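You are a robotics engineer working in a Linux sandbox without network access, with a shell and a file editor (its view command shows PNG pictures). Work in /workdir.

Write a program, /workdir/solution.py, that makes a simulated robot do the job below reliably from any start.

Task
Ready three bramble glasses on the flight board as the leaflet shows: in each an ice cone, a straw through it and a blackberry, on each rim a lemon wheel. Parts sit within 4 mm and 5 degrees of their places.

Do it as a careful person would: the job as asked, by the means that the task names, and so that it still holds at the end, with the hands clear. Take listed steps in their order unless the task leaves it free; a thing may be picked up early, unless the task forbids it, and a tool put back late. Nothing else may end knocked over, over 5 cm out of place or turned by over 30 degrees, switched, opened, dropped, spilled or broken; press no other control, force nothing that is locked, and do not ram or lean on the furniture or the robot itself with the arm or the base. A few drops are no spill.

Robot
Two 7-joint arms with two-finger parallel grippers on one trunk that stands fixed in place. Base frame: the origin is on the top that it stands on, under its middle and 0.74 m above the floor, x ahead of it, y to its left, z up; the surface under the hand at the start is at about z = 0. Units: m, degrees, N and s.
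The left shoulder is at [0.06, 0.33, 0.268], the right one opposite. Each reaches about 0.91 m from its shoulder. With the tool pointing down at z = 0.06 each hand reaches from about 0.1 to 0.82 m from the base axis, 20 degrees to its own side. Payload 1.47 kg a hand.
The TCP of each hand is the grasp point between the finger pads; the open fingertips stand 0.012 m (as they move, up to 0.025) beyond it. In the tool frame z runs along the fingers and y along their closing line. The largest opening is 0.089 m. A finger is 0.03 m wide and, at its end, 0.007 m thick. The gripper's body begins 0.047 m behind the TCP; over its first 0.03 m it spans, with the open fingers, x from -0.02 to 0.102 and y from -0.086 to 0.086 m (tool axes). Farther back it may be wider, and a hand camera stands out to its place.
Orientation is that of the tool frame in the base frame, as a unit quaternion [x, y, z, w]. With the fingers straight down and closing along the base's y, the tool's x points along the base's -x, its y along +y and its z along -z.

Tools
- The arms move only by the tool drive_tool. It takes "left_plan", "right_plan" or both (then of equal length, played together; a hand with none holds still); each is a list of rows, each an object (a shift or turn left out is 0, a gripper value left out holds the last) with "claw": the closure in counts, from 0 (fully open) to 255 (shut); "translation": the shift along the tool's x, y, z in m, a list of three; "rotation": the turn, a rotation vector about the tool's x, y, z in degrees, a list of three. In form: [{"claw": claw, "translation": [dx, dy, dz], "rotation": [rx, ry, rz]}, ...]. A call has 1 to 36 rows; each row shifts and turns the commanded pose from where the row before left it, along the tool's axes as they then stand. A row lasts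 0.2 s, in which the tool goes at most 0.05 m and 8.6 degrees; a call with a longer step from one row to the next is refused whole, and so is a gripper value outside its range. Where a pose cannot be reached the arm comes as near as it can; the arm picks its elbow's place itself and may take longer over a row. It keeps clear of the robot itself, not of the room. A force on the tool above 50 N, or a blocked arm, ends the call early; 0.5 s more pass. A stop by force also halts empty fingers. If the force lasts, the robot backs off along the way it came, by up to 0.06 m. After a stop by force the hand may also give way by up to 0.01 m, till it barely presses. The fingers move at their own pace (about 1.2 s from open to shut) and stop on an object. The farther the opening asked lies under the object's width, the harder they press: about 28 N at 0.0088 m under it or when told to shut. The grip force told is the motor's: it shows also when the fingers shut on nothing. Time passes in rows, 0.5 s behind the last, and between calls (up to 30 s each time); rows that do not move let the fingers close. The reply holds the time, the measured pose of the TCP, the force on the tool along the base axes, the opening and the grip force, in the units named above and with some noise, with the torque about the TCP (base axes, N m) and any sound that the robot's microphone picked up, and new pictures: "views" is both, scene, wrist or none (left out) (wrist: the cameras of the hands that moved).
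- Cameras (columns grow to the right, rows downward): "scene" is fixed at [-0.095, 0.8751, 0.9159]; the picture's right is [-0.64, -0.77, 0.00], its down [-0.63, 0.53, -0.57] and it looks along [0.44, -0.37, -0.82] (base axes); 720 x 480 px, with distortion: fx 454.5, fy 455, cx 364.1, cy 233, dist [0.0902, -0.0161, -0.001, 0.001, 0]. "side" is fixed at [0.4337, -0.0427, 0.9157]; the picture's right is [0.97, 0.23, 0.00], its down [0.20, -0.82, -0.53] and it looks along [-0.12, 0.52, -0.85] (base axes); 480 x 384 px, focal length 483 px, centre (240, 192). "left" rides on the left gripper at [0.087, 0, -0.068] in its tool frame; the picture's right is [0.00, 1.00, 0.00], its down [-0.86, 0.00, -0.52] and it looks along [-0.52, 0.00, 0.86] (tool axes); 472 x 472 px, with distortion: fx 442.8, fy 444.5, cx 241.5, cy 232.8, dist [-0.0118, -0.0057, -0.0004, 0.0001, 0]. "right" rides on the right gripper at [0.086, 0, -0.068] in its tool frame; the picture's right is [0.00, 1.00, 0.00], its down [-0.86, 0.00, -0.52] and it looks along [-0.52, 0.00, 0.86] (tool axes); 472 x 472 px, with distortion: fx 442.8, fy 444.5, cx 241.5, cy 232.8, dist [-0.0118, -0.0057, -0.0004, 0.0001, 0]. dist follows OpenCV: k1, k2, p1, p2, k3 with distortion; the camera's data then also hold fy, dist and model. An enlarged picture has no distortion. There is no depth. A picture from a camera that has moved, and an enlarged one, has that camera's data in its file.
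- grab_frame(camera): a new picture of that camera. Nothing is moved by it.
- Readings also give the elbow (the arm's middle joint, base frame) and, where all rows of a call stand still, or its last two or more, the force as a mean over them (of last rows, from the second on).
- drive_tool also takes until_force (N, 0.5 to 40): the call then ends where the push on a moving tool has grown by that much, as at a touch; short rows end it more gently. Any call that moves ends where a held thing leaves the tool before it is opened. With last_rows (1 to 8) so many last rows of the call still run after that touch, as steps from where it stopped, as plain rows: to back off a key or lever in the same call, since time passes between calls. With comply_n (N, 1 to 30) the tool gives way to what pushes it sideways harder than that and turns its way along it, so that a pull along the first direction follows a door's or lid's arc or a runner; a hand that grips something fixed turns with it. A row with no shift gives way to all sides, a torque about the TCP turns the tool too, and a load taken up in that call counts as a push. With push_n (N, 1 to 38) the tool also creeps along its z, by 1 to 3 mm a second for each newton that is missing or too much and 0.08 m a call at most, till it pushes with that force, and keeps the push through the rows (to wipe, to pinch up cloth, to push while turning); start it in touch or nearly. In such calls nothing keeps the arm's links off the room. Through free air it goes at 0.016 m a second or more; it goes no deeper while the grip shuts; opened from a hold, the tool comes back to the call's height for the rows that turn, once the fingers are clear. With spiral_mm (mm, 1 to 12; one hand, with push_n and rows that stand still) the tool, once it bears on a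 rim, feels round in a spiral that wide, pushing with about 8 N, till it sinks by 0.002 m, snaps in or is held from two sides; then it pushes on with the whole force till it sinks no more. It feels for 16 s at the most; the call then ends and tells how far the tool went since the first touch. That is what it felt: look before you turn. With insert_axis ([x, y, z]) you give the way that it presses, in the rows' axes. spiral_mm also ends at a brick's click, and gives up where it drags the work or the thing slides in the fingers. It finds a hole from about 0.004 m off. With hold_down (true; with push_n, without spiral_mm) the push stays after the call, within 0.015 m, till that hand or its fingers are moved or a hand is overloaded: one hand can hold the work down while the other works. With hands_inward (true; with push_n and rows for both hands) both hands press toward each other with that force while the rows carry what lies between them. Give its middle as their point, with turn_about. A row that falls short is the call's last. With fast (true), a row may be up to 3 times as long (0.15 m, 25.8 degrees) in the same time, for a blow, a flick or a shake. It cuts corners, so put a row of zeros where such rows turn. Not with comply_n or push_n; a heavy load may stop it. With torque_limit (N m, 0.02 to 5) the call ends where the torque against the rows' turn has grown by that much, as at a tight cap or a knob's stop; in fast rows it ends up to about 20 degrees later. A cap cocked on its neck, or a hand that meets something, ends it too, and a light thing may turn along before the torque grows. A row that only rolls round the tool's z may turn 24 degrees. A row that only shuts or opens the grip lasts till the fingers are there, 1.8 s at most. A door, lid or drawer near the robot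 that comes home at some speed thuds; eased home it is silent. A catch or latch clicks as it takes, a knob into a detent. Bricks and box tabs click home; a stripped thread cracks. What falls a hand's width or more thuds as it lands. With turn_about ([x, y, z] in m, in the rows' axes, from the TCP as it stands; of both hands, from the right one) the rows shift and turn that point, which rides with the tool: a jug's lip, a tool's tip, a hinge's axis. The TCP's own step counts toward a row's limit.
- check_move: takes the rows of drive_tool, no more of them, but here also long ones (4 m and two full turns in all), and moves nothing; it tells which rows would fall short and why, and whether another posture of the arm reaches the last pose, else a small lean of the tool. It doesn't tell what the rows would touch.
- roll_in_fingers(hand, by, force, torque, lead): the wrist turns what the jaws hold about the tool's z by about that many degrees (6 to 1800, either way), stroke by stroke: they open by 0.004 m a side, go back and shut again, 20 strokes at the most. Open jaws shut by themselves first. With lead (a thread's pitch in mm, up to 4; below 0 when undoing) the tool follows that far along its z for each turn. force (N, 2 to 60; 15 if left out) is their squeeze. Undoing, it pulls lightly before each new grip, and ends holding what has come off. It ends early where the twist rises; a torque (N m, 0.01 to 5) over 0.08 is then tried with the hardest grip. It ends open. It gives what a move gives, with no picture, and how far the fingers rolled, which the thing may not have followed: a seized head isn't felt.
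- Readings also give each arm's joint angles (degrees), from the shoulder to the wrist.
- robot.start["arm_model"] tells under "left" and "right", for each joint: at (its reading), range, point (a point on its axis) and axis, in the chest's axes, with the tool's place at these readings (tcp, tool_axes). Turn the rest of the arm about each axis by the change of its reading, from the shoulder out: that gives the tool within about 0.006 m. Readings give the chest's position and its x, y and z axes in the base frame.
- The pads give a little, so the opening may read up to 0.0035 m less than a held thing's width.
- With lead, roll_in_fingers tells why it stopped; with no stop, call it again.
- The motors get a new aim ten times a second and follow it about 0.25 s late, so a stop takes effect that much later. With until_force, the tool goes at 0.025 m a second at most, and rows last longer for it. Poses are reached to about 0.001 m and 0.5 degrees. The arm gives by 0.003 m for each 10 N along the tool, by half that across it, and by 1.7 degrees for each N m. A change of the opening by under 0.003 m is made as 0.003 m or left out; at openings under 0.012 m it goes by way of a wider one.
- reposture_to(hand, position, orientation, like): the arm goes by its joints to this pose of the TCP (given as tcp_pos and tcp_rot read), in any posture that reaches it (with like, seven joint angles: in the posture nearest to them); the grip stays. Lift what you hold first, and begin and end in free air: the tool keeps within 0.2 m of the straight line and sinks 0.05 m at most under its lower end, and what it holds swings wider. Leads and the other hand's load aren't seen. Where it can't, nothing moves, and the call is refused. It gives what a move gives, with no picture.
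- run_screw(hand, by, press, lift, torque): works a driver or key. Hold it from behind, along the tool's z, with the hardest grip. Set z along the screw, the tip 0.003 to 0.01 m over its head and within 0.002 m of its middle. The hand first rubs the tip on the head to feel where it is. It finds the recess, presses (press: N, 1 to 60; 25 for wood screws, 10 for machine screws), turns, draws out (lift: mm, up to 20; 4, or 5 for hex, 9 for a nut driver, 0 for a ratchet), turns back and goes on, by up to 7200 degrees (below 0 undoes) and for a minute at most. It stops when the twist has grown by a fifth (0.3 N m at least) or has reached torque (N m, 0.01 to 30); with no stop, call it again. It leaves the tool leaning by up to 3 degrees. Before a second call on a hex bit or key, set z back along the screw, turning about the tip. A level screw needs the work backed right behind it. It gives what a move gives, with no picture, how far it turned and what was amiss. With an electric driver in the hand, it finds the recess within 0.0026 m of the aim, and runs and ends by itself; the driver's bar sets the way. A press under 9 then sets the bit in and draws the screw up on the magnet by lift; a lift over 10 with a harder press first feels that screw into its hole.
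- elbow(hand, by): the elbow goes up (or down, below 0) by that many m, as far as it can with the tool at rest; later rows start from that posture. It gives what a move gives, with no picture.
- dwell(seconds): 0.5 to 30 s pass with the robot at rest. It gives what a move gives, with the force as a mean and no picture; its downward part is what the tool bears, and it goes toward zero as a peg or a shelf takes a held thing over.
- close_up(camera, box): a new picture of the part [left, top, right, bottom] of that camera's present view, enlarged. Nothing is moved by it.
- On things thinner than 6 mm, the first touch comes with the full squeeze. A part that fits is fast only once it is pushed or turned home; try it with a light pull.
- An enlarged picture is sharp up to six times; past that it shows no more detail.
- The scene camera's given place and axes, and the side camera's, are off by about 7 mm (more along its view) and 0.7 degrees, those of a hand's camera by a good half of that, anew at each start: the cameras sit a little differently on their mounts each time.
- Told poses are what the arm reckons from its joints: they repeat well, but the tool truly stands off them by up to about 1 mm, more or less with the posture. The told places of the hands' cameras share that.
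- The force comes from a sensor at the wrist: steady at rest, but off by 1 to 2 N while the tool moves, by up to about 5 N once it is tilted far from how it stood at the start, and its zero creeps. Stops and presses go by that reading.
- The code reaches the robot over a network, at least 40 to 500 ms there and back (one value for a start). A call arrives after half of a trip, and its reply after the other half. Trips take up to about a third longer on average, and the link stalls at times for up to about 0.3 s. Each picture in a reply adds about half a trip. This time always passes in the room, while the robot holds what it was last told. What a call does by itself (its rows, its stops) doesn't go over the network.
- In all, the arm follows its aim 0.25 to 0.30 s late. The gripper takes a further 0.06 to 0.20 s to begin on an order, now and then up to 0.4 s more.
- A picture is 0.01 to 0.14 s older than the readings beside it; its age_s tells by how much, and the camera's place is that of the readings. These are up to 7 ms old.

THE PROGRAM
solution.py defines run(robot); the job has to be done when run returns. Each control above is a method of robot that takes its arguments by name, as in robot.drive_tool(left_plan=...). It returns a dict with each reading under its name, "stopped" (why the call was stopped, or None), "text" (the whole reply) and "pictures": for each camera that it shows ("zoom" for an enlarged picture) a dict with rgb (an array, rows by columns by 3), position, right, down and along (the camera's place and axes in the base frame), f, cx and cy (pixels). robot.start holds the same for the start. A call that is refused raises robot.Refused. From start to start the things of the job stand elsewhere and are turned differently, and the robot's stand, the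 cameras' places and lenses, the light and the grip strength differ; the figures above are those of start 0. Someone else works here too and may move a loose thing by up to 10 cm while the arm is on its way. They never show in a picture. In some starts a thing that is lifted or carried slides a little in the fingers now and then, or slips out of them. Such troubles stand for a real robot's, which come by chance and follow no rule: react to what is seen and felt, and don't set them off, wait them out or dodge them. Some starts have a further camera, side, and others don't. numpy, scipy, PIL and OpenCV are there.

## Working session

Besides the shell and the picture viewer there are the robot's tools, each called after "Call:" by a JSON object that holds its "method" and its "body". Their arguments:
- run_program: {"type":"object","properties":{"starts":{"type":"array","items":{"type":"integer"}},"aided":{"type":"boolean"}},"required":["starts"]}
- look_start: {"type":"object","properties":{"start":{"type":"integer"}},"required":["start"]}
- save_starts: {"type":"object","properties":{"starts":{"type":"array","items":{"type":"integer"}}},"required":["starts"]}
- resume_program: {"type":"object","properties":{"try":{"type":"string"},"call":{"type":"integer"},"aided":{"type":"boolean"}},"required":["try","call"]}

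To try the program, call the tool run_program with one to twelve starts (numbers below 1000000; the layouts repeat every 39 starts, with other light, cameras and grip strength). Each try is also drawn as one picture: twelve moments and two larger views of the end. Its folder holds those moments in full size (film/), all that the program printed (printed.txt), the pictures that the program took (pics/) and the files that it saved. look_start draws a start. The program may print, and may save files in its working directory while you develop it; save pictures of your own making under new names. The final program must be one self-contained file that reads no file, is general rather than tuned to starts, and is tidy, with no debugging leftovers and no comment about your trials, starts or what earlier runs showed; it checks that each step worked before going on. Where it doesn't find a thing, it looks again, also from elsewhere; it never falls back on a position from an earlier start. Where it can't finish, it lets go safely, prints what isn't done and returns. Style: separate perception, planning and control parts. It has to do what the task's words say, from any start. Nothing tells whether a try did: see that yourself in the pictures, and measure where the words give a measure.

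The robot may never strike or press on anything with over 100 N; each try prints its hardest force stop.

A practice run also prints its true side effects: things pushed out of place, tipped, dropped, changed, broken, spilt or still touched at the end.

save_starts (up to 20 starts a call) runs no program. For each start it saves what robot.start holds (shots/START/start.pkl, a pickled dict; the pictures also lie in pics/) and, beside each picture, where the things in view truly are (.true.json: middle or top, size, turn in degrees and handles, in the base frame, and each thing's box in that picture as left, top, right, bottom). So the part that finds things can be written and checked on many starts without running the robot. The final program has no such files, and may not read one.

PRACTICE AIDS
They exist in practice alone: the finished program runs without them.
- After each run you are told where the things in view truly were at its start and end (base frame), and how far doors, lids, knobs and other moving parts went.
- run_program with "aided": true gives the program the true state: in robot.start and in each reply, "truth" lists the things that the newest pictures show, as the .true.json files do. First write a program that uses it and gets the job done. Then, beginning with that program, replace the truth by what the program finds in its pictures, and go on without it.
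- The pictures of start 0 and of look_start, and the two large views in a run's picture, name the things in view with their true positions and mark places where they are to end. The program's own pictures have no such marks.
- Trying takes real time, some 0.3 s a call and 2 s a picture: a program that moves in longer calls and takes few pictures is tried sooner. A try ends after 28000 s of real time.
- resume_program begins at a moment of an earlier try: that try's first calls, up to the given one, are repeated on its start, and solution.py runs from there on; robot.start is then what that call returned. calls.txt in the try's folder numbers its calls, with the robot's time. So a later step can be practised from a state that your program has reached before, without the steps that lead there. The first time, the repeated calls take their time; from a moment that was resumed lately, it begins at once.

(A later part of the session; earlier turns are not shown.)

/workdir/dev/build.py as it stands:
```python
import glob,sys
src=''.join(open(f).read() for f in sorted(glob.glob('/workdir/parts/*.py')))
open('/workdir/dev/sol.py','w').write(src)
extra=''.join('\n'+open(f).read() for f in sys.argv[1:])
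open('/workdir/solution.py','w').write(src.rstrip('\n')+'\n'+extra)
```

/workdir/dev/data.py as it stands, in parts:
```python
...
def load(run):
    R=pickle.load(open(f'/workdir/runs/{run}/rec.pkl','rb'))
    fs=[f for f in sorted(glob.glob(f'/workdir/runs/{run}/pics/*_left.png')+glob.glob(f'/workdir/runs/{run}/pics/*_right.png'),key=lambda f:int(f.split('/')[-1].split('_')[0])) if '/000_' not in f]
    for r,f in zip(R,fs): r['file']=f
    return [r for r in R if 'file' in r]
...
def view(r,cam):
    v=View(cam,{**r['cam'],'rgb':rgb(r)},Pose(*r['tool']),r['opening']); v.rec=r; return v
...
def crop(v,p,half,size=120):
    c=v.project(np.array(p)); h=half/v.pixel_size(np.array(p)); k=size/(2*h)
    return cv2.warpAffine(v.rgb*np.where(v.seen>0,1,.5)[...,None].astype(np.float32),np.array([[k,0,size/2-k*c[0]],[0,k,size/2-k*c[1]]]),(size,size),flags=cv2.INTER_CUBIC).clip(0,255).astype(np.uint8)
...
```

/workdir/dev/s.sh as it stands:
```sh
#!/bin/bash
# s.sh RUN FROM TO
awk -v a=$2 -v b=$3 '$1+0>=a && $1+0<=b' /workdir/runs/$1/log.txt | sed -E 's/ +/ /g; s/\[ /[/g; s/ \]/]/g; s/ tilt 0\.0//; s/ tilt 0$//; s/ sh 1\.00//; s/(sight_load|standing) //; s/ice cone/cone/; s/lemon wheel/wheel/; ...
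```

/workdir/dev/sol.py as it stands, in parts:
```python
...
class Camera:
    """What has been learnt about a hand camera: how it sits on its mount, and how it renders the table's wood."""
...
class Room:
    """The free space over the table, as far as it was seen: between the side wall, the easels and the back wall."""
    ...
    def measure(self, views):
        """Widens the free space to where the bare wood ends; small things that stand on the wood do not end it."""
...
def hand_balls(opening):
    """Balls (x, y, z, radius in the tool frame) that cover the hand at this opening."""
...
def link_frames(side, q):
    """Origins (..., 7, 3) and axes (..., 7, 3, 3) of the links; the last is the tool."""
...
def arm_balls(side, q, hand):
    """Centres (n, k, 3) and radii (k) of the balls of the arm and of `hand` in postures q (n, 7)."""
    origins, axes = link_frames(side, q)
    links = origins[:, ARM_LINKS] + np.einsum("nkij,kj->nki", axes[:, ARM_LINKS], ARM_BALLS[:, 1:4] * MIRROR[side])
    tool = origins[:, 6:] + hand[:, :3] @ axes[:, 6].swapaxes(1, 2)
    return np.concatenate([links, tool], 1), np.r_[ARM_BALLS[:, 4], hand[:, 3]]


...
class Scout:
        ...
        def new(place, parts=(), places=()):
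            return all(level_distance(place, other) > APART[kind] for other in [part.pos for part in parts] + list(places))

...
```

```bash
cd /workdir; dev/s.sh 055_start0 547 732 150 | grep -v "fine\|travel\|take_stock" | head -70
```

```text
 547 v121 examine fallen straw q 0.60 sh 0.75 moved [0.3 -0.4 1.8] tilt 84.0 ERR [-0.3 0.4 0.6] tilt 96
 547 EXAMINED True [418.7 371.4 11.6] tilt 84 lying
 547 stock straw [[419.0, 371.0, 12.0], [371.0, 303.0, 14.0]]
 547 TRUE straw ['[371 303 15] 90', '[298 499 106] 0', '[419 371 11] 96']
 547 eff left 3.9
 547 eff right inf
 554 v122 approach straw q 0.70 moved [0.3 -0. 0.] tilt 84.0 ERR [0. 0.3 0.6] tilt 96
 558 v123 approach straw q 0.71 sh 0.76 moved [-0. 0. 0.] tilt 84.0 ERR [-0. 0.4 0.6] tilt 96
 562 feel True [1.3 -0.8 5.4] [-0.6 0.2 1.3] lean -39
 566 closed 5.6 mm 4.9 N lean -39
 568 v124 held straw q 0.71 sh 0.46 moved [0.1 0.1 0.] tilt 84.0 ERR [-0.2 0.4 -0.2] tilt 96
 573 v125 held straw q 0.55 sh 0.55 moved [3.3 -0.6 0.4] tilt 3.4 ERR [2.7 0.1 0.6] tilt 180
 573 v125 insert cone q 0.00 sh 0.00 UNC moved [0. 0. 0.] ERR [-0.4 0.6 -0.4]
 577 v126 held straw q 0.55 sh 0.60 moved [2.3 -0.6 0.1] tilt 2.8 ERR [5. -1.4 0.1] tilt 177
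 577 v126 insert cone q 0.00 sh 0.00 UNC moved [0. 0. 0.] ERR [-0.4 0.6 -0.4]
 581 feel True [0.1 -0.7 105.1] [-0.4 0.2 0.6] lean 39
 583 v127 held straw q 0.36 sh 0.60 UNC moved [2.3 -0.5 0.2] tilt 2.3 ERR [8. -1.5 -1.] tilt 174
 583 v127 insert cone q 0.00 sh 0.00 UNC moved [0. 0. 0.] ERR [-0.4 0.6 -0.4]
 587 v128 held straw q 0.37 sh 0.59 UNC moved [1.9 -0.5 0.2] tilt 1.9 ERR [7. -0.7 -1.4] tilt 174
 587 v128 insert cone q 0.00 sh 0.00 UNC moved [0. 0. 0.] ERR [-0.4 0.6 -0.4]
 591 feel True [0.5 0.9 103.8] [-0.6 0.5 0.8] lean 39
 593 v129 held straw q 0.38 sh 0.59 UNC moved [1.3 -0.4 0.1] tilt 1.4 ERR [7. -0.5 -1.5] tilt 174
 593 v129 insert cone q 0.00 sh 0.00 UNC moved [0. 0. 0.] ERR [-0.4 0.6 -0.4]
 597 v130 held straw q 0.37 sh 0.60 UNC moved [1.5 -0.5 0.1] tilt 1.6 ERR [7. -1.7 -2.] tilt 174
 597 v130 insert cone q 0.00 sh 0.00 UNC moved [0. 0. 0.] ERR [-0.4 0.6 -0.4]
 602 feel False [1.5 0.6 0.4] [-0.2 0.1 1.5] lean 39
 610 v132 inspect freely glass q 0.66 sh 0.82 moved [0.3 -0.3 -0.2] ERR [0. 0.3 -0.2]
 610 v132 inspect freely cone q 0.59 sh 0.57 moved [0.8 -0.6 0.1] ERR [0.4 -0. -0.2]
 610 v132 inspect freely straw q 0.15 sh 0.57 UNC moved [-0.3 0.5 2.8] tilt 3.0 ERR [34.3 -9.9 3.8] tilt 176
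 614 v134 inspect freely glass q 0.61 sh 0.94 moved [-0.3 0.2 -0.2] ERR [-0.3 0.5 -0.2]
 614 v134 inspect freely straw q 0.14 sh 0.56 UNC moved [-0.6 -1.6 -1.] tilt 2.8 ERR [34. -12. 0.] tilt 176
 614 MISFIT cone [1.5 -0.1 -0.1] 0 straw [-0.8 0.6 0.] 0 UNSEEN ['straw']
 614 SETBACK in check Missing a straw was not found
 620 v136 find_loose straw q 0.35 UNC moved [0. -0. 0.] ERR [-1.8 -1.4 -17.] tilt 176
 620 v136 find_loose straw q 0.50 moved [-0. -0. 0.] ERR [1.7 -13.5 -18.]
 624 v138 examine fallen straw q 0.19 UNC moved [-6.4 3.2 3.] tilt 15.9 ERR [1.3 -46.7 -29.1]
 624 EXAMINED False [299.3 452.3 76.9] tilt 16 
 628 v140 examine fallen straw q 0.03 sh 0.97 UNC moved [-2.1 -1.2 1.1] tilt 50.4 ERR [5.2 -48.4 -8.6]
 628 EXAMINED False [303.2 450.6 97.4] tilt 50 lying
 632 v142 examine fallen straw q 0.02 sh 0.78 UNC moved [0.8 0.2 -0.1] tilt 52.7 ERR [11.6 -69.5 -43.1]
 632 EXAMINED False [309.6 429.5 62.9] tilt 53 lying
 636 v144 examine fallen straw q 0.03 sh 0.85 UNC moved [-0.9 -0.1 1.3] tilt 54.1 ERR [11.9 -81.2 -58.6]
 636 EXAMINED False [309.9 417.8 47.4] tilt 54 lying
 640 v146 examine fallen straw q 0.09 sh 0.95 UNC moved [4.1 -2. 1.4] tilt 54.5 ERR [9.9 -40.1 5.1]
 640 EXAMINED False [307.9 458.9 111.1] tilt 55 lying
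 644 v148 examine fallen straw q 0.60 moved [1. -0.6 -3.8] tilt 4.3 ERR [0.4 -0.3 0.7] tilt 176
 644 EXAMINED True [190.4 590.7 105.7] tilt 4 
 652 v152 examine fallen straw q 0.67 moved [-0.2 -0.4 0.1] tilt 90.0 ERR [-0.2 -0. -0.7] tilt 90
 652 EXAMINED True [370.8 303. 14.3] tilt 90 lying
 652 stock straw [[371.0, 303.0, 14.0], [190.0, 591.0, 106.0]]
 652 TRUE straw ['[371 303 15] 90', '[298 499 106] 0', '[190 591 105] 176']
 652 eff left 0.2
 659 v153 approach straw q 0.58 sh 0.95 moved [0.2 -0.3 0.] tilt 4.3 ERR [0.6 -0.6 0.7] tilt 176
 663 v154 approach straw q 0.55 sh 0.96 moved [0. -0. 0.] tilt 4.3 ERR [0.6 -0.6 0.7] tilt 176
 667 feel False [0.1 0.3 -0.7] [-0.3 0. 1.] lean 1
 670 closed 5.6 mm 4.8 N lean 1
 671 v155 take gripped straw q 0.43 sh 0.63 moved [0.3 0.2 0.] tilt 4.2 ERR [-0.1 -0.4 0.7] tilt 176
 673 v156 held straw q 0.64 sh 0.68 moved [0.2 0.1 0.1] tilt 4.2 ERR [-0.1 -0.4 0.5] tilt 176
 676 v157 held straw q 0.64 sh 0.66 moved [-0.4 -0.1 0.2] tilt 0.2 ERR [-0.4 -0.1 1.] tilt 180
 676 v157 insert cone q 0.53 sh 0.59 moved [-0.4 -0. 0.] ERR [-0.1 -0. -0.1]
 680 v158 held straw q 0.64 sh 0.68 moved [0.4 0.1 -0.2] tilt 0.3 ERR [0.5 0.3 -0.1] tilt 180
 680 v158 insert cone q 0.66 sh 0.45 moved [0.5 0. 0.] ERR [0.4 -0. -0.1]
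 685 feel True [0.6 0.7 5.8] [-0.2 0.7 1.1] lean -0
 692 v160 inspect freely glass q 0.69 sh 0.83 moved [0.2 0.1 0.2] ERR [-0.1 0.5 0.2]
 692 v160 inspect freely cone q 0.59 sh 0.62 moved [0.1 0.2 -0.2] ERR [0.5 0.1 -0.3]
 692 v160 inspect freely straw q 0.70 sh 0.57 moved [1. 1.1 -0.2] tilt 0.4 ERR [0.4 1.1 -0.2] tilt 180
 692 MISFIT cone [1.4 0. -0.4] 0 straw [0.9 1. -0.3] 0 
 692 SHIFT [-1.4 -0. -0.] skews [0.7 0.6 0.6 0.5]
 700 v161 shift_cone cone q 0.50 sh 0.63 moved [0.5 -0.6 0.] ERR [0.9 -0.4 -0.4]
 701 feel False [-0.3 -1.2 -0.4] [0.2 0. 1.1] lean -0
```

```bash
cd /workdir; dev/s.sh 055_start34 560 600 150 | grep -v "fine\|travel\|take_stock" | head -24; echo ......; dev/s.sh 055_start34 1001 1262 150 | grep -v "fine\|travel\|take_stock\|find_loose" | head -40; echo ....; dev/s.sh 055_start34 1380 1420 190 | grep -v "fine\|take_stock\|find_loose" | head -30
```

```text
 561 feel False [-0.1 -0.1 0.7] [-0.5 -0.3 -0.5] lean 15
 564 closed 5.7 mm 4.2 N lean 15
 565 v126 take gripped straw q 0.49 sh 0.71 moved [-0.5 0.2 -0.] tilt 0.7 ERR [-0.4 0.9 -0.5]
 567 v127 held straw q 0.68 sh 0.71 moved [-0.6 -0.5 -0.] tilt 0.4 ERR [-1.1 0.8 -0.4]
 567 DROP test straw [270.9 -117.5 310.]
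 568 SETBACK in bring Dropped a part has slipped out of the fingers
 569 !! drive_tool None ['heard: thud'] [351.4 -302.6 278.5]
 574 v129 find_loose straw q 0.53 moved [-0. -0. 0.] ERR [0.9 0.5 0.]
 574 v129 find_loose straw q 0.46 moved [-0. 0.1 0.] ERR [1.2 0.6 0.]
 576 EXAMINED False [394.5 -289.9 82.9] tilt 1 
 580 v132 find_loose straw q 0.53 moved [0. -0. 0.] ERR [0.2 1. 0.]
 580 v132 find_loose straw q 0.49 moved [-0. -0. 0.] ERR [0.5 1.1 0.]
 580 v132 find_loose straw q 0.24 UNC moved [-0. -0.2 0.] ERR [5.5 25. 0.]
 580 v132 find_loose straw q 0.39 UNC moved [0.1 -0.1 0.] ERR [-4.4 -18.5 0.]
 580 stock straw [[351.0, -304.0, 88.0], [393.0, -291.0, 88.0]]
 580 TRUE straw ['[41 164 106] 0', '[350 -306 173] 0', '[393 -292 88] 0', '[350 -305 88] 0']
 580 eff left 1.6
 587 v133 approach straw q 0.56 moved [-0.7 0.3 0.] ERR [0.2 0.9 0.]
 591 v134 approach straw q 0.53 moved [-0.2 -0.2 0.] ERR [-0. 0.7 0.]
 595 feel False [1.1 0.1 0.4] [-0.2 -0.4 -0.4] lean 15
 598 closed 5.7 mm 3.9 N lean 15
 599 v135 take gripped straw q 0.50 sh 0.70 moved [-0. -0.3 -0.] tilt 0.3 ERR [-0. 0.4 -0.]
......
1001 v221 inspect freely glass q 0.62 sh 0.83 moved [0. -0. -0.] ERR [-0.4 0.6 -0.]
1001 v221 inspect freely wheel q 0.39 moved [1.3 -0.7 0.4] tilt 0.6 ERR [-0.3 0.4 0.4] tilt 3 yaw 0
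1001 MISFIT wheel [0.8 -0.5 0.4] 1 
1001 == wheel 1 t=1292
1001 eff left 5.2
1001 eff right 4.9
1008 v222 approach wheel q 0.47 moved [0.2 -0.6 0.] tilt 90.0 ERR [1.1 -0.1 -0.5] tilt 90 yaw 0
1012 v223 approach wheel q 0.46 moved [-0.6 -0.2 0.] tilt 90.0 ERR [0.5 -0.3 -0.5] tilt 90 yaw 0
1016 feel False [-0. -0.3 -0.4] [-3.1 1.4 -0.4] lean -50
1103 closed 42.1 mm 1.1 N lean -50 t=1446
1105 v224 held wheel q 0.36 sh 0.84 UNC moved [-0.5 -0.3 -0.] tilt 89.8 ERR [0.3 -0.8 0.3] tilt 90 yaw 0
1105 SETBACK in take Dropped a part has slipped out of the fingers
1105 SETBACK in bring Dropped a part has slipped out of the fingers
1106 !! drive_tool None ['heard: thud'] [204.3 -44.3 118.]
1115 v228 examine fallen wheel q 0.69 moved [0.3 0.1 0.] tilt 90.0 ERR [0.5 0.2 -0.5] tilt 90 yaw 3
1115 EXAMINED True [200.5 -34.8 3.5] tilt 90 lying
1115 stock wheel [[200.0, -35.0, 4.0]]
1115 TRUE wheel ['[9 138 105] 3', '[120 141 105] 3', '[200 -36 4] 90', '[200 -36 94] 90', '[200 -35 4] 90']
1115 eff left 5.0
1115 eff right 4.9
1123 v229 approach wheel q 0.45 moved [-0.3 -0.4 0.] tilt 90.0 ERR [0.2 -0.3 -0.5] tilt 90 yaw -1
1127 v230 approach wheel q 0.41 moved [-0.6 -0.1 0.] tilt 90.0 ERR [-0.3 -0.4 -0.5] tilt 90 yaw -1
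1131 feel False [0.4 -0.2 0.8] [-2.8 1.1 -0.4] lean -50
1206 closed 42.1 mm 1.1 N lean -50 t=1597
1208 v231 held wheel q 0.35 sh 0.89 UNC moved [-0.3 -0.1 0.] tilt 89.9 ERR [-0.6 -0.2 -0.] tilt 90 yaw -1
1208 SETBACK in take Dropped a part has slipped out of the fingers
1208 SETBACK in bring Dropped a part has slipped out of the fingers
1258 v254 examine fallen wheel q 0.09 UNC moved [-0.3 -5.7 7.2] tilt 11.1 ERR [-4. 1. -75.9] tilt 37 yaw -15
1258 EXAMINED False [337. -209. 30.1] tilt 35 
....
1382 SETBACK in travel NoWay the arm finds no way there
1386 v312 examine fallen wheel q 0.07 UNC moved [1.2 6.5 -5.1] tilt 26.3 ERR [-19.1 -5.1 -84.7] tilt 26 yaw -21
1386 EXAMINED False [316.9 -232.1 13.3] tilt 76 
1386 stock wheel []
1386 TRUE wheel ['[9 138 105] 3', '[120 141 105] 3', '[131 -166 89] 26', '[232 -306 226] 43', '[185 -346 382] 63', '[415 -326 235] 63', '[291 -239 98] 26', '[336 -227 98] 26']
1386 == berry -1 t=1962
1386 eff left 8.2
1386 eff right inf
1389 travel cost 8.2 approach
1393 v313 approach berry q 0.57 moved [-0.4 0.3 0.] ERR [-0.5 0.7 0.] tilt 0 yaw -1
1397 v314 approach berry q 0.27 UNC moved [0.1 -1.2 0.] ERR [-0.4 0.5 0.] tilt 0 yaw 1
1401 feel True [-0.3 0.1 20.8] [-1.3 0.9 0.3] lean -15
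1401 SETBACK in take Missing a berry was not found
1401 SETBACK in bring Missing a berry was not found
1416 travel cost 3.3 look_at
1418 !! reposture_to stopped (left hand): the arm was blocked (upper arm on something outside); the commanded pose is now the measured one [] [16.4 171.7 277.9]
1418 SETBACK in travel Setback the left arm was stopped: stopped (left hand): the arm was blocked (upper arm on something outside); the commanded pose is now the measured one
1418 EXAMINED False [0.7 213.6 8.5] tilt 0 
```

```bash
cd /workdir; cat dev/plantest.py; dev/s.sh 055_start0 909 1216 150 | grep -v "fine\|travel\|take_stock\|find_loose" | head -40
```

```text
import sys,time,os; os.chdir('/workdir'); sys.path.insert(0,'dev')
import sol; from sol import *; from lay import truth; import pickle
NAMES={'serving glass':GLASS,'ice cone':CONE,'purple straw':STRAW,'lemon wheel':WHEEL,'garnish blackberry':BERRY}
rng=np.random.default_rng(int(os.environ.get('SEED',0)))
def room_of(T,r):
    cy=np.mean([t['centre'][1] for t in T['ice cone']]); r.wall_y=cy+.71
    fx=max(max(t['centre'][0] for t in T['lemon wheel']),max(t['centre'][0] for t in T['garnish blackberry']))+.05
    r.back_x=fx+.17; r.free_x[:]=r.back_x; r.free_x[(r.YS>cy+.04)&(r.YS<cy+.48)]=fx; r.free_x[r.YS<cy-.2]=fx
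    r.clutter_y=min(t['centre'][1] for t in T['purple straw'])-.06
class FH(Hand):
    def __init__(s,rig,side): s.side=side; s.camera=Camera(); s.q=np.radians(rig.reply[side+'_joint angles']); s.o=FULL_OPENING
    pos=property(lambda s:link_frames(s.side,s.q)[0][6]); rot=property(lambda s:link_frames(s.side,s.q)[1][6]); posture=property(lambda s:s.q); opening=property(lambda s:s.o)
    def reposture(s,q): s.q=q
    def can_reach(s,p): return True
    def move(s,pos,rot=None,speed=0):
        s.q=follow(s.side,s.q[None],pos[None],(s.rot if rot is None else rot)[None],4)[-1,0]
        if joint_margin(s.q)<0: EV.append('LIMIT')
    def settle_finely(s,p,r,d): s.move(p,r)
    def feel_toward(s,p,*a): s.move(p); return False
    def set_opening(s,o): s.o=o; return o
    def view(s): return V(s.pose)
class V:
    def __init__(s,t): s.tool=t
    def among(s,p): return s
sol.Hand=FH
Handler.sight=lambda *a:True; Handler.learn_skew=lambda *a:None
def sl(s,v):
    s.held=Pose(s.held.pos+rng.normal(0,.0004,3),s.held.rot); s.load.pose=v.tool@s.held
Handler.sight_load=sl
def close(s,g): s.hand.o=np.mean(g.holds); return True
Handler.close=close
def lower(s,t): s.hand.move(t.pos,t.rot); EV.append('%s%d'%(s.hand.side[0],round(np.degrees(np.arcsin(-t.rot[2,0]))))); return True
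Handler.lower=lower
sol.fit_gripped=lambda p,v:Fit(p.pose,1,1,[]); sol.flat_of=lambda t,w,l:(EV.append('f30') if l>.3 else 0,rng.uniform(-.26,.26))[1]
def inspect(s,st,kinds):
    side=s.scene.yaw+kinds[-1].bearing; sides=(side-1.1,side+1.1) if kinds[-1].offset else (None,None)
    n=len(s.look_twice(at_height(st.seat,.11),.22,(.45,.3,.6),sides))
    if n<2: EV.append('VIEWS%d'%n)
    return []
Scout.inspect=inspect
def orient(s):
    n=len(s.look_round_board()); s.oriented=True
    if n<4: EV.append('orient%d'%n)
Scout.orient=orient
def survey(s):
    room_of(T,s.room); b=T['flight board'][0]; s.scene.set_board(Part(BOARD,standing(b['centre'],np.radians(b['yaw']))))
    s.scene.stock=[Part(k,standing(t['centre'],np.radians(t['yaw']))) for n,k in NAMES.items() for t in T[n]]; orient(s)
Scout.survey=survey
Job.true_cone=lambda s,st:s.worker.handler.shift_cone(st,.001*heading(rng.uniform(0,6.3)))
Job.let_berry_down=lambda s,st:s.worker.handler.shift_cone(st,.001*heading(s.scene.yaw+BERRY.bearing+np.pi+CONE_FLAT))
Scout.take_stock=lambda *a:None
_rec=Job.recover
def rec(s,k,sb,*a):
    import traceback; EV.append('<%s:%s>'%(s.worker.hand.side[0],[f.name for f in traceback.extract_tb(sb.__traceback__) if f.name not in('install','attempt','travel','go_to_best','<lambda>')][:2])); _rec(s,k,sb,*a)
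Job.recover=rec
_ins=Job.install
def ins(s,k,st):
    if st is s.scene.stations[0]: EV.append('|')
    _ins(s,k,st)
Job.install=ins
class R:
    Refused=KeyError
for s in map(int,sys.argv[1:]):
    T=truth(s); R.start=pickle.load(open(f'shots/{s}/start.pkl','rb')); EV=[]; t0=time.time()
    try: Job(R).run()
    except Exception as e: import traceback; EV.append('CRASH '+traceback.format_exc()[-300:])
    print(s,' '.join(EV).replace("'",''),'%ds'%(time.time()-t0),flush=True)
 909 v200 inspect freely glass q 0.71 sh 0.73 moved [0.6 0.8 -0.] ERR [-0.3 0.4 -0.]
 909 v200 inspect freely wheel q 0.41 moved [0.7 0.8 0.] tilt 0.7 ERR [-0.9 -0.1 0.] tilt 3 yaw -0
 909 MISFIT wheel [0.1 -0. 0.1] 1 
 909 == wheel 1 t=1016
 909 eff left 6.0
 909 eff right inf
 918 v201 approach wheel q 0.70 moved [-0.7 0.8 0.] tilt 90.0 ERR [-0.7 0.4 -0.5] tilt 90 yaw -0
 922 v202 approach wheel q 0.62 moved [-0.1 -0.3 0.] tilt 90.0 ERR [-0.9 0.1 -0.5] tilt 90 yaw -0
 926 feel True [-0.1 0.8 3.2] [-0.6 0.1 1.2] lean -55
1168 closed 40.0 mm 1.7 N lean -55 t=1410
1170 v203 held wheel q 0.45 sh 0.83 moved [-1.2 -0.6 -0.] tilt 89.9 ERR [-1.5 0.7 0.2] tilt 90 yaw -0
1174 v204 held wheel q 0.47 sh 0.79 moved [0. 0. -0.9] tilt 15.0 ERR [-1.1 0.2 0.2] tilt 15 yaw -0
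1178 feel True [0.3 -0. 1.4] [-0.6 0.3 0.7] lean 35
1180 SETDOWN [280. 820. 21.] tilt 15
1180 eff left 1.7
1187 v205 approach wheel q 0.58 moved [-0.5 -2.3 0.] tilt 15.0 ERR [-0.5 -0.3 0.] tilt 23 yaw -0
1191 v206 approach wheel q 0.56 moved [-0.1 -0.3 0.] tilt 15.0 ERR [-0.7 -0.6 0.] tilt 23 yaw 0
1195 feel False [0.6 -0.2 -0.1] [-0.7 0.3 1.1] lean -15
1196 closed 6.7 mm 2.0 N lean -15
1198 v207 held wheel q 0.39 sh 0.53 moved [1. -1. 0.2] tilt 15.0 ERR [0.6 -0.7 -0.3] tilt 23 yaw 0
1202 v208 held wheel q 0.54 sh 0.65 moved [-0. -0.1 -0.3] tilt 0.3 ERR [-0.8 -0.7 -0.2] tilt 9 yaw -0
1202 v208 insert glass q 0.71 sh 0.85 moved [-0.6 -0.7 0.] ERR [-0.7 -0.5 0.]
1206 v209 held wheel q 0.45 sh 0.72 moved [0. 0.1 0.3] tilt 0.4 ERR [-1.1 -1.1 0.1] tilt 8 yaw 0
1206 v209 insert glass q 0.63 sh 0.83 moved [-0.3 0.1 0.] ERR [-1. -0.5 0.]
1210 feel True [0.2 -0.4 6.5] [-0.7 0.2 0.7] lean 0
1216 v211 inspect freely glass q 0.71 sh 0.76 moved [0.8 0.7 0.5] ERR [-0.2 0.3 0.5]
1216 v211 inspect freely wheel q 0.40 moved [1.2 0.5 0.4] tilt 0.6 ERR [-0.4 0.5 0.4] tilt 3 yaw -0
1216 MISFIT wheel [0.5 -0.2 -0.1] 1 
1216 == berry -1 t=1463
1216 eff left 3.0
1216 eff right inf
```

```bash
cd /workdir; grep -n "closed\|room" runs/055_start34/log.txt | sed -n '1p;20,34p' | tr '\n' ';' | sed 's/  */ /g'; echo; grep -n "!!" runs/055_start34/log.txt | cut -c1-60,130-260; sed -n '1417,1420p;1882,1885p' runs/055_start34/calls.txt | cut -c1-420; dev/s.sh 055_start34 1690 1836 130 | grep -v "fine\|take_stock\|find_loose\|examine\|EXAM" | head -40
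```

```text
24: 102 room 0.54 0.67 -0.38 mount [ 3.1 -4. -2.8 5.1 -0.1 2. ];136: 404 closed 29.2 mm 23.1 N lean -0;137: 407 closed 29.7 mm 22.9 N lean 0;138: 410 closed 29.7 mm 23.0 N lean 0;139: 413 closed 29.2 mm 22.7 N lean -0;140: 416 closed 28.9 mm 23.4 N lean 0;141: 419 closed 28.9 mm 22.5 N lean 0;146: 437 closed 28.9 mm 23.1 N lean 0;163: 477 closed 5.9 mm 2.6 N lean 15;184: 517 closed 5.7 mm 3.7 N lean 12;201: 564 closed 5.7 mm 4.2 N lean 15;221: 598 closed 5.7 mm 3.9 N lean 15;237: 634 closed 21.9 mm 22.9 N lean -15;247: 655 closed 22.4 mm 22.8 N lean 15;257: 673 closed 22.7 mm 22.7 N lean -0;268: 701 closed 5.7 mm 3.8 N lean 15;
206: 569    !! drive_tool None ['heard: thud'] [ 351.4 -302.
301: 780    !! drive_tool None ['heard: thud'] [296.4 152.  
336: 847    !! reposture_to stopped (left hand): the arm wasthe measured one [] [ 37.5 180.1 304.6]
366: 926    !! drive_tool None ['heard: thud'] [199.6   7.5 
405:1106    !! drive_tool None ['heard: thud'] [204.3 -44.3 
496:1418    !! reposture_to stopped (left hand): the arm wasthe measured one [] [ 16.4 171.7 277.9]
531:1512    !! drive_tool None ['heard: thud'] [358.5  44.6 
742:1883    !! reposture_to stopped (left hand): the arm wasthe measured one [] [  4.4 172.1 310.5]
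1417 2003.2 s grab_frame
1418 2005.9 s reposture_to
1419 2008.7 s reposture_to
1420 2010.6 s reposture_to
1882 2649.2 s reposture_to
1883 2651.3 s reposture_to
1884 2653.7 s reposture_to
1885 2653.8 s grab_frame
1691 v416 approach berry q 0.33 UNC moved [-4.1 -1. 0.] ERR [11.5 -8.3 0.] tilt 0 yaw -51
1691 SETBACK in take Missing a berry was not found
1691 SETBACK in bring Missing a berry was not found
1759 travel cost 5.1 look_at
1760 stock berry [[437.0, -28.0, 13.0], [60.0, 59.0, 9.0]]
1760 TRUE berry ['[419 62 13] 0', '[59 59 8] 62', '[436 -29 13] 0']
1760 eff left inf
1760 eff right inf
1760 eff left inf
1760 eff right inf
1760 SETBACK in bring NoWay the arm finds no way there
1762 eff left inf
1762 eff right inf
1762 eff left inf
1762 eff right inf
1762 SETBACK in bring NoWay the arm finds no way there
1764 eff left 8.3
1764 eff right inf
1768 travel cost 8.3 approach
1772 v447 approach berry q 0.69 moved [-0.4 -0.4 0.] ERR [0.4 0. 0.] tilt 0 yaw -3
1776 v448 approach berry q 0.55 moved [0.3 0.4 0.] ERR [0.6 0.4 0.] tilt 0 yaw -3
1780 feel False [-0.4 0.1 0.5] [-0.1 -1.9 -0.3] lean -15
1785 closed 22.7 mm 0.5 N lean -15 t=2532
1786 v449 take gripped berry q 0.42 sh 0.86 moved [0.2 0.2 -0.] ERR [0.9 0.6 -0.] tilt 0 yaw -2
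1788 v450 held berry q 0.75 sh 0.85 moved [-0.2 -0.1 -0.3] tilt 0.2 ERR [0.1 0.5 -0.1] tilt 0 yaw -2
1792 travel cost 7.2 put
1793 v451 held berry q 0.62 sh 0.82 moved [-0.3 0.2 -0.] tilt 30.0 ERR [0.6 1. -0.8] tilt 30 yaw -2
1793 v451 insert glass q 0.68 sh 0.78 moved [-0.5 -0.5 0.] ERR [0.2 1. 0.]
1797 v452 held berry q 0.70 sh 0.50 moved [0.3 -0.2 0.2] tilt 30.0 ERR [0.5 0.5 0.8] tilt 30 yaw -2
1797 v452 insert glass q 0.57 sh 0.77 moved [0.8 0.2 0.] ERR [1. 1.1 0.]
1801 feel False [-0.2 -0.7 0.6] [-1.1 -0.5 0.7] lean 15
1814 v454 inspect freely glass q 0.56 sh 0.86 moved [-0.8 -0.8 0.8] ERR [0.2 0.3 0.8]
1814 v454 inspect freely cone q 0.46 sh 0.67 moved [-0.8 -0.3 1.8] ERR [0.3 -0.2 1.9]
1814 v454 inspect freely berry q 0.70 sh 0.89 moved [-0.1 -0.4 7.8] tilt 30.0 ERR [-0.2 -0.2 0.8] tilt 26 yaw 0
1814 MISFIT cone [1.1 1.5 1.1] 0 berry [0.7 0.3 7.1] 30 
1814 SHIFT [0.1 -1.2 0.] skews [-0.2 -0.4 -0.6 -0.8 -0.6 -0.5]
1822 v455 shift_cone cone q 0.48 sh 0.64 moved [-0.5 0.1 0.] ERR [-0.2 -0.1 1.1]
1823 feel False [0.1 0.2 0.4] [-0.6 -1.5 0.2] lean 0
1826 closed 3.5 mm 20.8 N lean 0
1834 v457 inspect freely glass q 0.58 sh 0.86 moved [0. 0.6 0.2] ERR [0.2 0.9 0.2]
```

```bash
cd /workdir; ls runs/055_start34/film | head -20; cat > dev/t34.py <<'E'
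from data import *
run=sys.argv[1]
R=load(run); cam=Camera(); cam.wood=R[8]['wood']; cam.mount=R[0]['mount']
room=Room(); V=[view(r,cam) for r in R[:16] if 'find_wall' in r['tag'] or 'sweep' in r['tag']]; room.measure(V)
print(room.wall_y,room.back_x); print([(round(y,2),round(x,3)) for y,x in zip(room.YS[::10].tolist(),room.free_x[::10].tolist()) if -.5<y<.6])
for r in R:
    if r['n'] in range(840,853) or r['n'] in range(1880,1890) or r['n'] in range(1414,1424):
        c,rad=arm_balls(r['side'],r['q'][None],hand_balls(.05)); k=np.argmax(c[0,:,1]+rad); print(r['n'],np.degrees(r['q']).round(),'elbow',link_frames(r['side'],r['q'])[0][3],'maxy',(c[0,k,1]+rad[k]).round(3))
E
cd dev; python3 t34.py 055_start34 2>&1 | grep -v -i warn; cd ..; python3 - <<'E'
from PIL import Image
import glob
f=sorted(glob.glob('/workdir/runs/055_start34/film/*'))
im=Image.open('/workdir/runs/055_start34/film.png'); print(im.size)
E
```

```text
00_0s.png
01_76s.png
02_134s.png
03_268s.png
04_410s.png
05_695s.png
06_857s.png
07_1179s.png
08_1451s.png
09_1991s.png
10_2326s.png
11_2684s.png
0.5449999999999999 0.6749999999999999
[(-0.45, 0.65), (-0.4, 0.675), (-0.35, 0.69), (-0.3, 0.69), (-0.25, 0.69), (-0.2, 0.7), (-0.15, 0.695), (-0.1, 0.51), (-0.05, 0.51), (0.0, 0.505), (0.05, 0.5), (0.1, 0.5), (0.15, 0.5), (0.2, 0.5), (0.25, 0.5), (0.3, 0.67), (0.35, 0.67), (0.4, 0.67), (0.45, 0.67), (0.5, 0.67), (0.55, 0.675)]
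846 [156. -75. -27. 159. -28.  96. -33.] elbow [0.32 0.42 0.39] maxy 0.485
849 [152. -80. -32. 148. -19. 103. -72.] elbow [0.32 0.44 0.36] maxy 0.503
852 [151. -86. -19. 156. -31. 101.  51.] elbow [0.32 0.45 0.34] maxy 0.518
1417 [161. -93. -31. 174. -32.  93.   7.] elbow [0.35 0.4  0.3 ] maxy 0.48
1423 [  5. -26. -13. 144.  -5.  48.  -4.] elbow [-0.02  0.35  0.55] maxy 0.478
1881 [153. -74. -26. 160. -27.  95. -36.] elbow [0.31 0.43 0.4 ] maxy 0.496
1885 [151. -80. -32. 149. -19. 103. -72.] elbow [0.32 0.44 0.36] maxy 0.504
1888 [151. -86. -18. 156. -31. 101.  50.] elbow [0.32 0.45 0.34] maxy 0.519
(1280, 1000)
```

View /workdir/runs/055_start34/film.png

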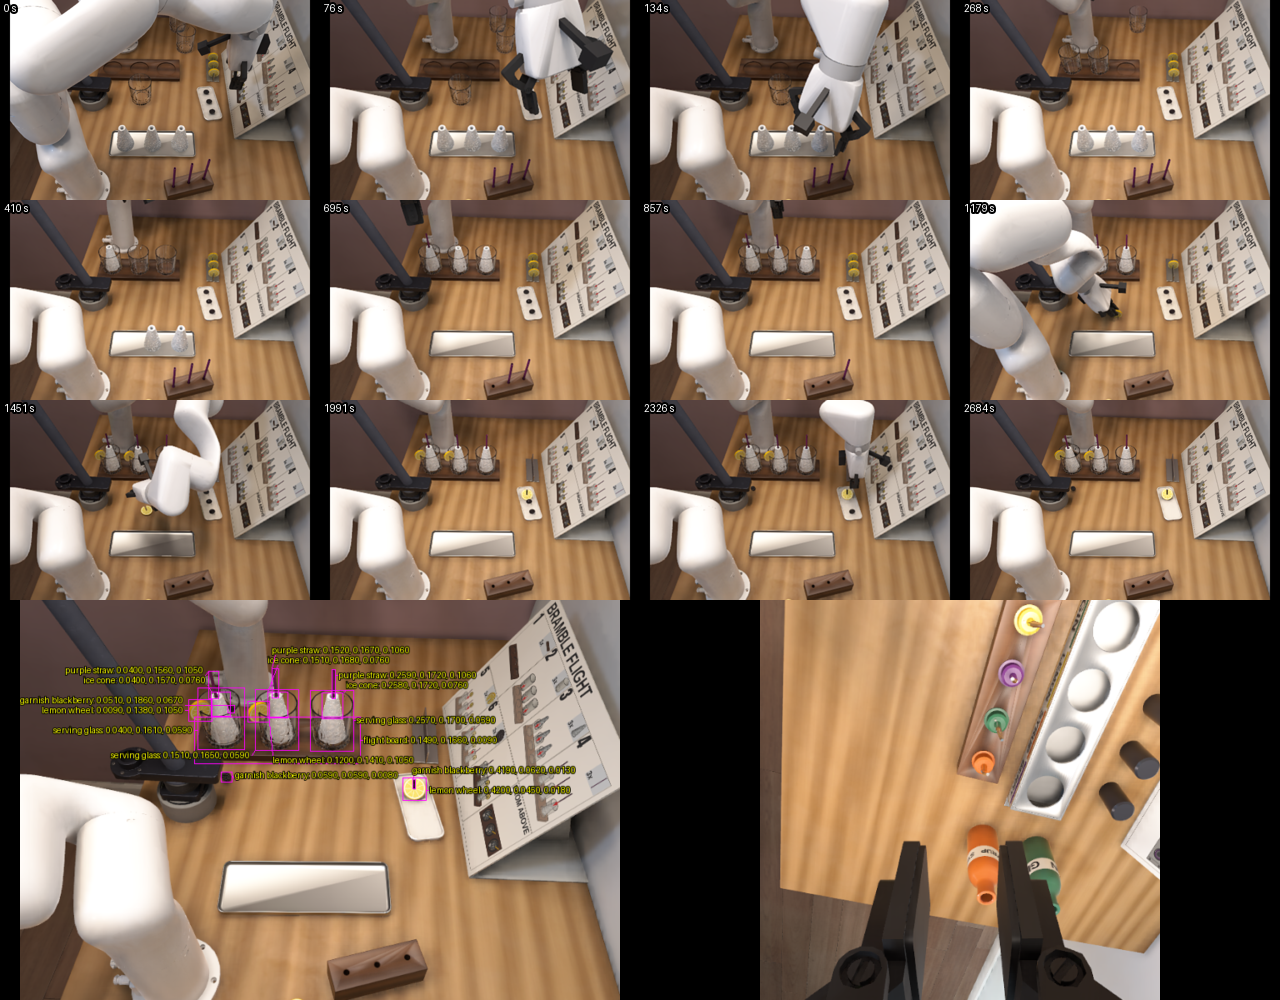

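```bash
cd /workdir; cat > dev/probe.py <<'E'

def run(robot):
    s=robot.start; print(s['text'][:700])
    q=np.radians(s['left_joint angles']); c,r=arm_balls('left',q[None],hand_balls(.05))
    print(np.round(np.c_[c[0],r][:14],3))
    robot.grab_frame(camera='scene')
E
python3 dev/build.py dev/probe.py
```

```text
(no output)
```

Call:
{"method": "resume_program", "body": {"try": "055_start34", "call": 847, "aided": true}}

```text
start 34: the program ran to its end; ended at 1066 s after 1 calls; force stops 0; side effects: none; picture: runs/056_start34/film.png
truly, at the start (base frame, m): flight board middle [0.149, 0.166, 0.009], turned 2.0 degrees; serving glass middle [0.174, 0.021, 0.048], turned 62.0 degrees; ice cone middle [0.144, -0.175, 0.054], turned -87.0 degrees; purple straw middle [0.308, -0.32, 0.088], turned -72.0 degrees; garnish blackberry middle [0.419, 0.061, 0.013], turned 1.0 degrees; lemon wheel middle [0.449, 0.235, 0.032], turned 0.0 degrees; serving glass middle [0.333, 0.319, 0.048], turned 42.0 degrees; ice cone middle [0.234, -0.17, 0.054], turned -17.0 degrees; purple straw middle [0.35, -0.306, 0.088], turned -72.0 degrees; garnish blackberry middle [0.427, 0.016, 0.013], turned 10.0 degrees; lemon wheel middle [0.449, 0.19, 0.032], turned 0.0 degrees; serving glass middle [0.296, 0.459, 0.048], turned 39.0 degrees; ice cone middle [0.323, -0.164, 0.054], turned 53.0 degrees; purple straw middle [0.393, -0.292, 0.088], turned -72.0 degrees; garnish blackberry middle [0.436, -0.029, 0.013], turned 19.0 degrees; lemon wheel middle [0.449, 0.145, 0.032], turned 0.0 degrees
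truly, at the end (base frame, m): flight board middle [0.149, 0.166, 0.009], turned 2.0 degrees; serving glass middle [0.04, 0.161, 0.059], turned -57.0 degrees; ice cone middle [0.042, 0.163, 0.076], turned 108.0 degrees; purple straw middle [0.041, 0.164, 0.106], turned 78.0 degrees; garnish blackberry middle [0.419, 0.061, 0.013], turned 1.0 degrees; lemon wheel middle [0.009, 0.138, 0.105], turned -143.0 degrees; serving glass middle [0.151, 0.165, 0.059], turned 48.0 degrees; ice cone middle [0.151, 0.168, 0.076], turned 79.0 degrees; purple straw middle [0.152, 0.167, 0.106], turned -117.0 degrees; garnish blackberry middle [0.427, 0.016, 0.013], turned 10.0 degrees; lemon wheel middle [0.449, 0.19, 0.032], turned 0.0 degrees; serving glass middle [0.257, 0.17, 0.059], turned -49.0 degrees; ice cone middle [0.258, 0.172, 0.076], turned 78.0 degrees; purple straw middle [0.259, 0.172, 0.106], turned 32.0 degrees; garnish blackberry middle [0.436, -0.029, 0.013], turned 19.0 degrees; lemon wheel middle [0.425, 0.155, 0.025], turned 10.0 degrees
clock: 1066.0
left_tcp_pos: [0.0376, 0.1801, 0.3047]
left_tcp_rot: [-0.267, 0.953, 0.114, -0.083]
left_wrist_force: [-1.5, 0.5, -0.3]
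left_moment: [-0.05, -0.21, -0.02]
left_opening: 0.014
left_finger_force: 0.0
left_joint angles: [146.4, -77.0, -31.1, 145.4, -14.8, 106.0, -15.3]
left_elbow: [0.3039, 0.46, 0.3781]
right_tcp_pos: [0.1378, -0.6196, 0.4676]
right_tcp_rot: [0.607, 0.794, 0.0, 0.001]
right_wrist_force: [-0.2, 0.9, -0.4]
right_moment: [-0.15, -0.05, 0.01]
right_opening: 0.0888
right_finger_force: 0.0
right_joint angles: [18.7, -54.3, -37.4, 98.5, -36.2, 123.4, -132.5]
right_elbow: [-0.1319, -0.429, 0.473]
the left upper arm leant on something, up to 81 N
chest position: [0.0001, 0
[[0.056 0.407 0.277 0.055]
 [0.115 0.441 0.293 0.055]
 [0.19  0.416 0.304 0.05 ]
 [0.239 0.449 0.317 0.052]
 [0.299 0.466 0.383 0.056]
 [0.345 0.413 0.341 0.05 ]
 [0.338 0.375 0.383 0.048]
 [0.328 0.34  0.427 0.048]
 [0.288 0.374 0.47  0.047]
 [0.262 0.341 0.483 0.045]
 [0.235 0.307 0.496 0.044]
 [0.233 0.266 0.498 0.037]
 [0.23  0.216 0.501 0.035]
 [0.209 0.183 0.511 0.035]]
```

```bash
cd /workdir; ls runs/056_start34/pics runs/056_start34/film; python3 - <<'E'
from PIL import Image
import glob
a=Image.open(sorted(glob.glob('/workdir/runs/056_start34/pics/*scene.png'))[-1]).convert('RGB'); b=Image.open('/workdir/runs/056_start34/film.png').convert('RGB').crop((0,600,640,1000))
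M=Image.new('RGB',(a.width+b.width,max(a.height,b.height))); M.paste(a,(0,0)); M.paste(b,(a.width,0)); M.save('/workdir/pics/m2.png')
E
cat $(ls runs/056_start34/pics/*scene.json | tail -1) | head -c 700
```

```text
runs/056_start34/film:
00_0s.png
01_40s.png
02_91s.png
03_134s.png
04_193s.png
05_268s.png
06_410s.png
07_562s.png
08_695s.png
09_814s.png
10_1007s.png
11_1066s.png

runs/056_start34/pics:
907_scene.json
907_scene.png
{"position": [0.2941, -0.5902, 0.775], "right": [0.9966, 0.082, 0.0], "down": [0.0643, -0.7818, -0.6202], "along": [-0.0509, 0.6181, -0.7844], "f": 626.6, "cx": 364.1, "cy": 233.0, "fy": 627.2, "dist": [0.0902, -0.0161, -0.001, 0.001, 0], "model": "radial", "age_s": 0.02}
```

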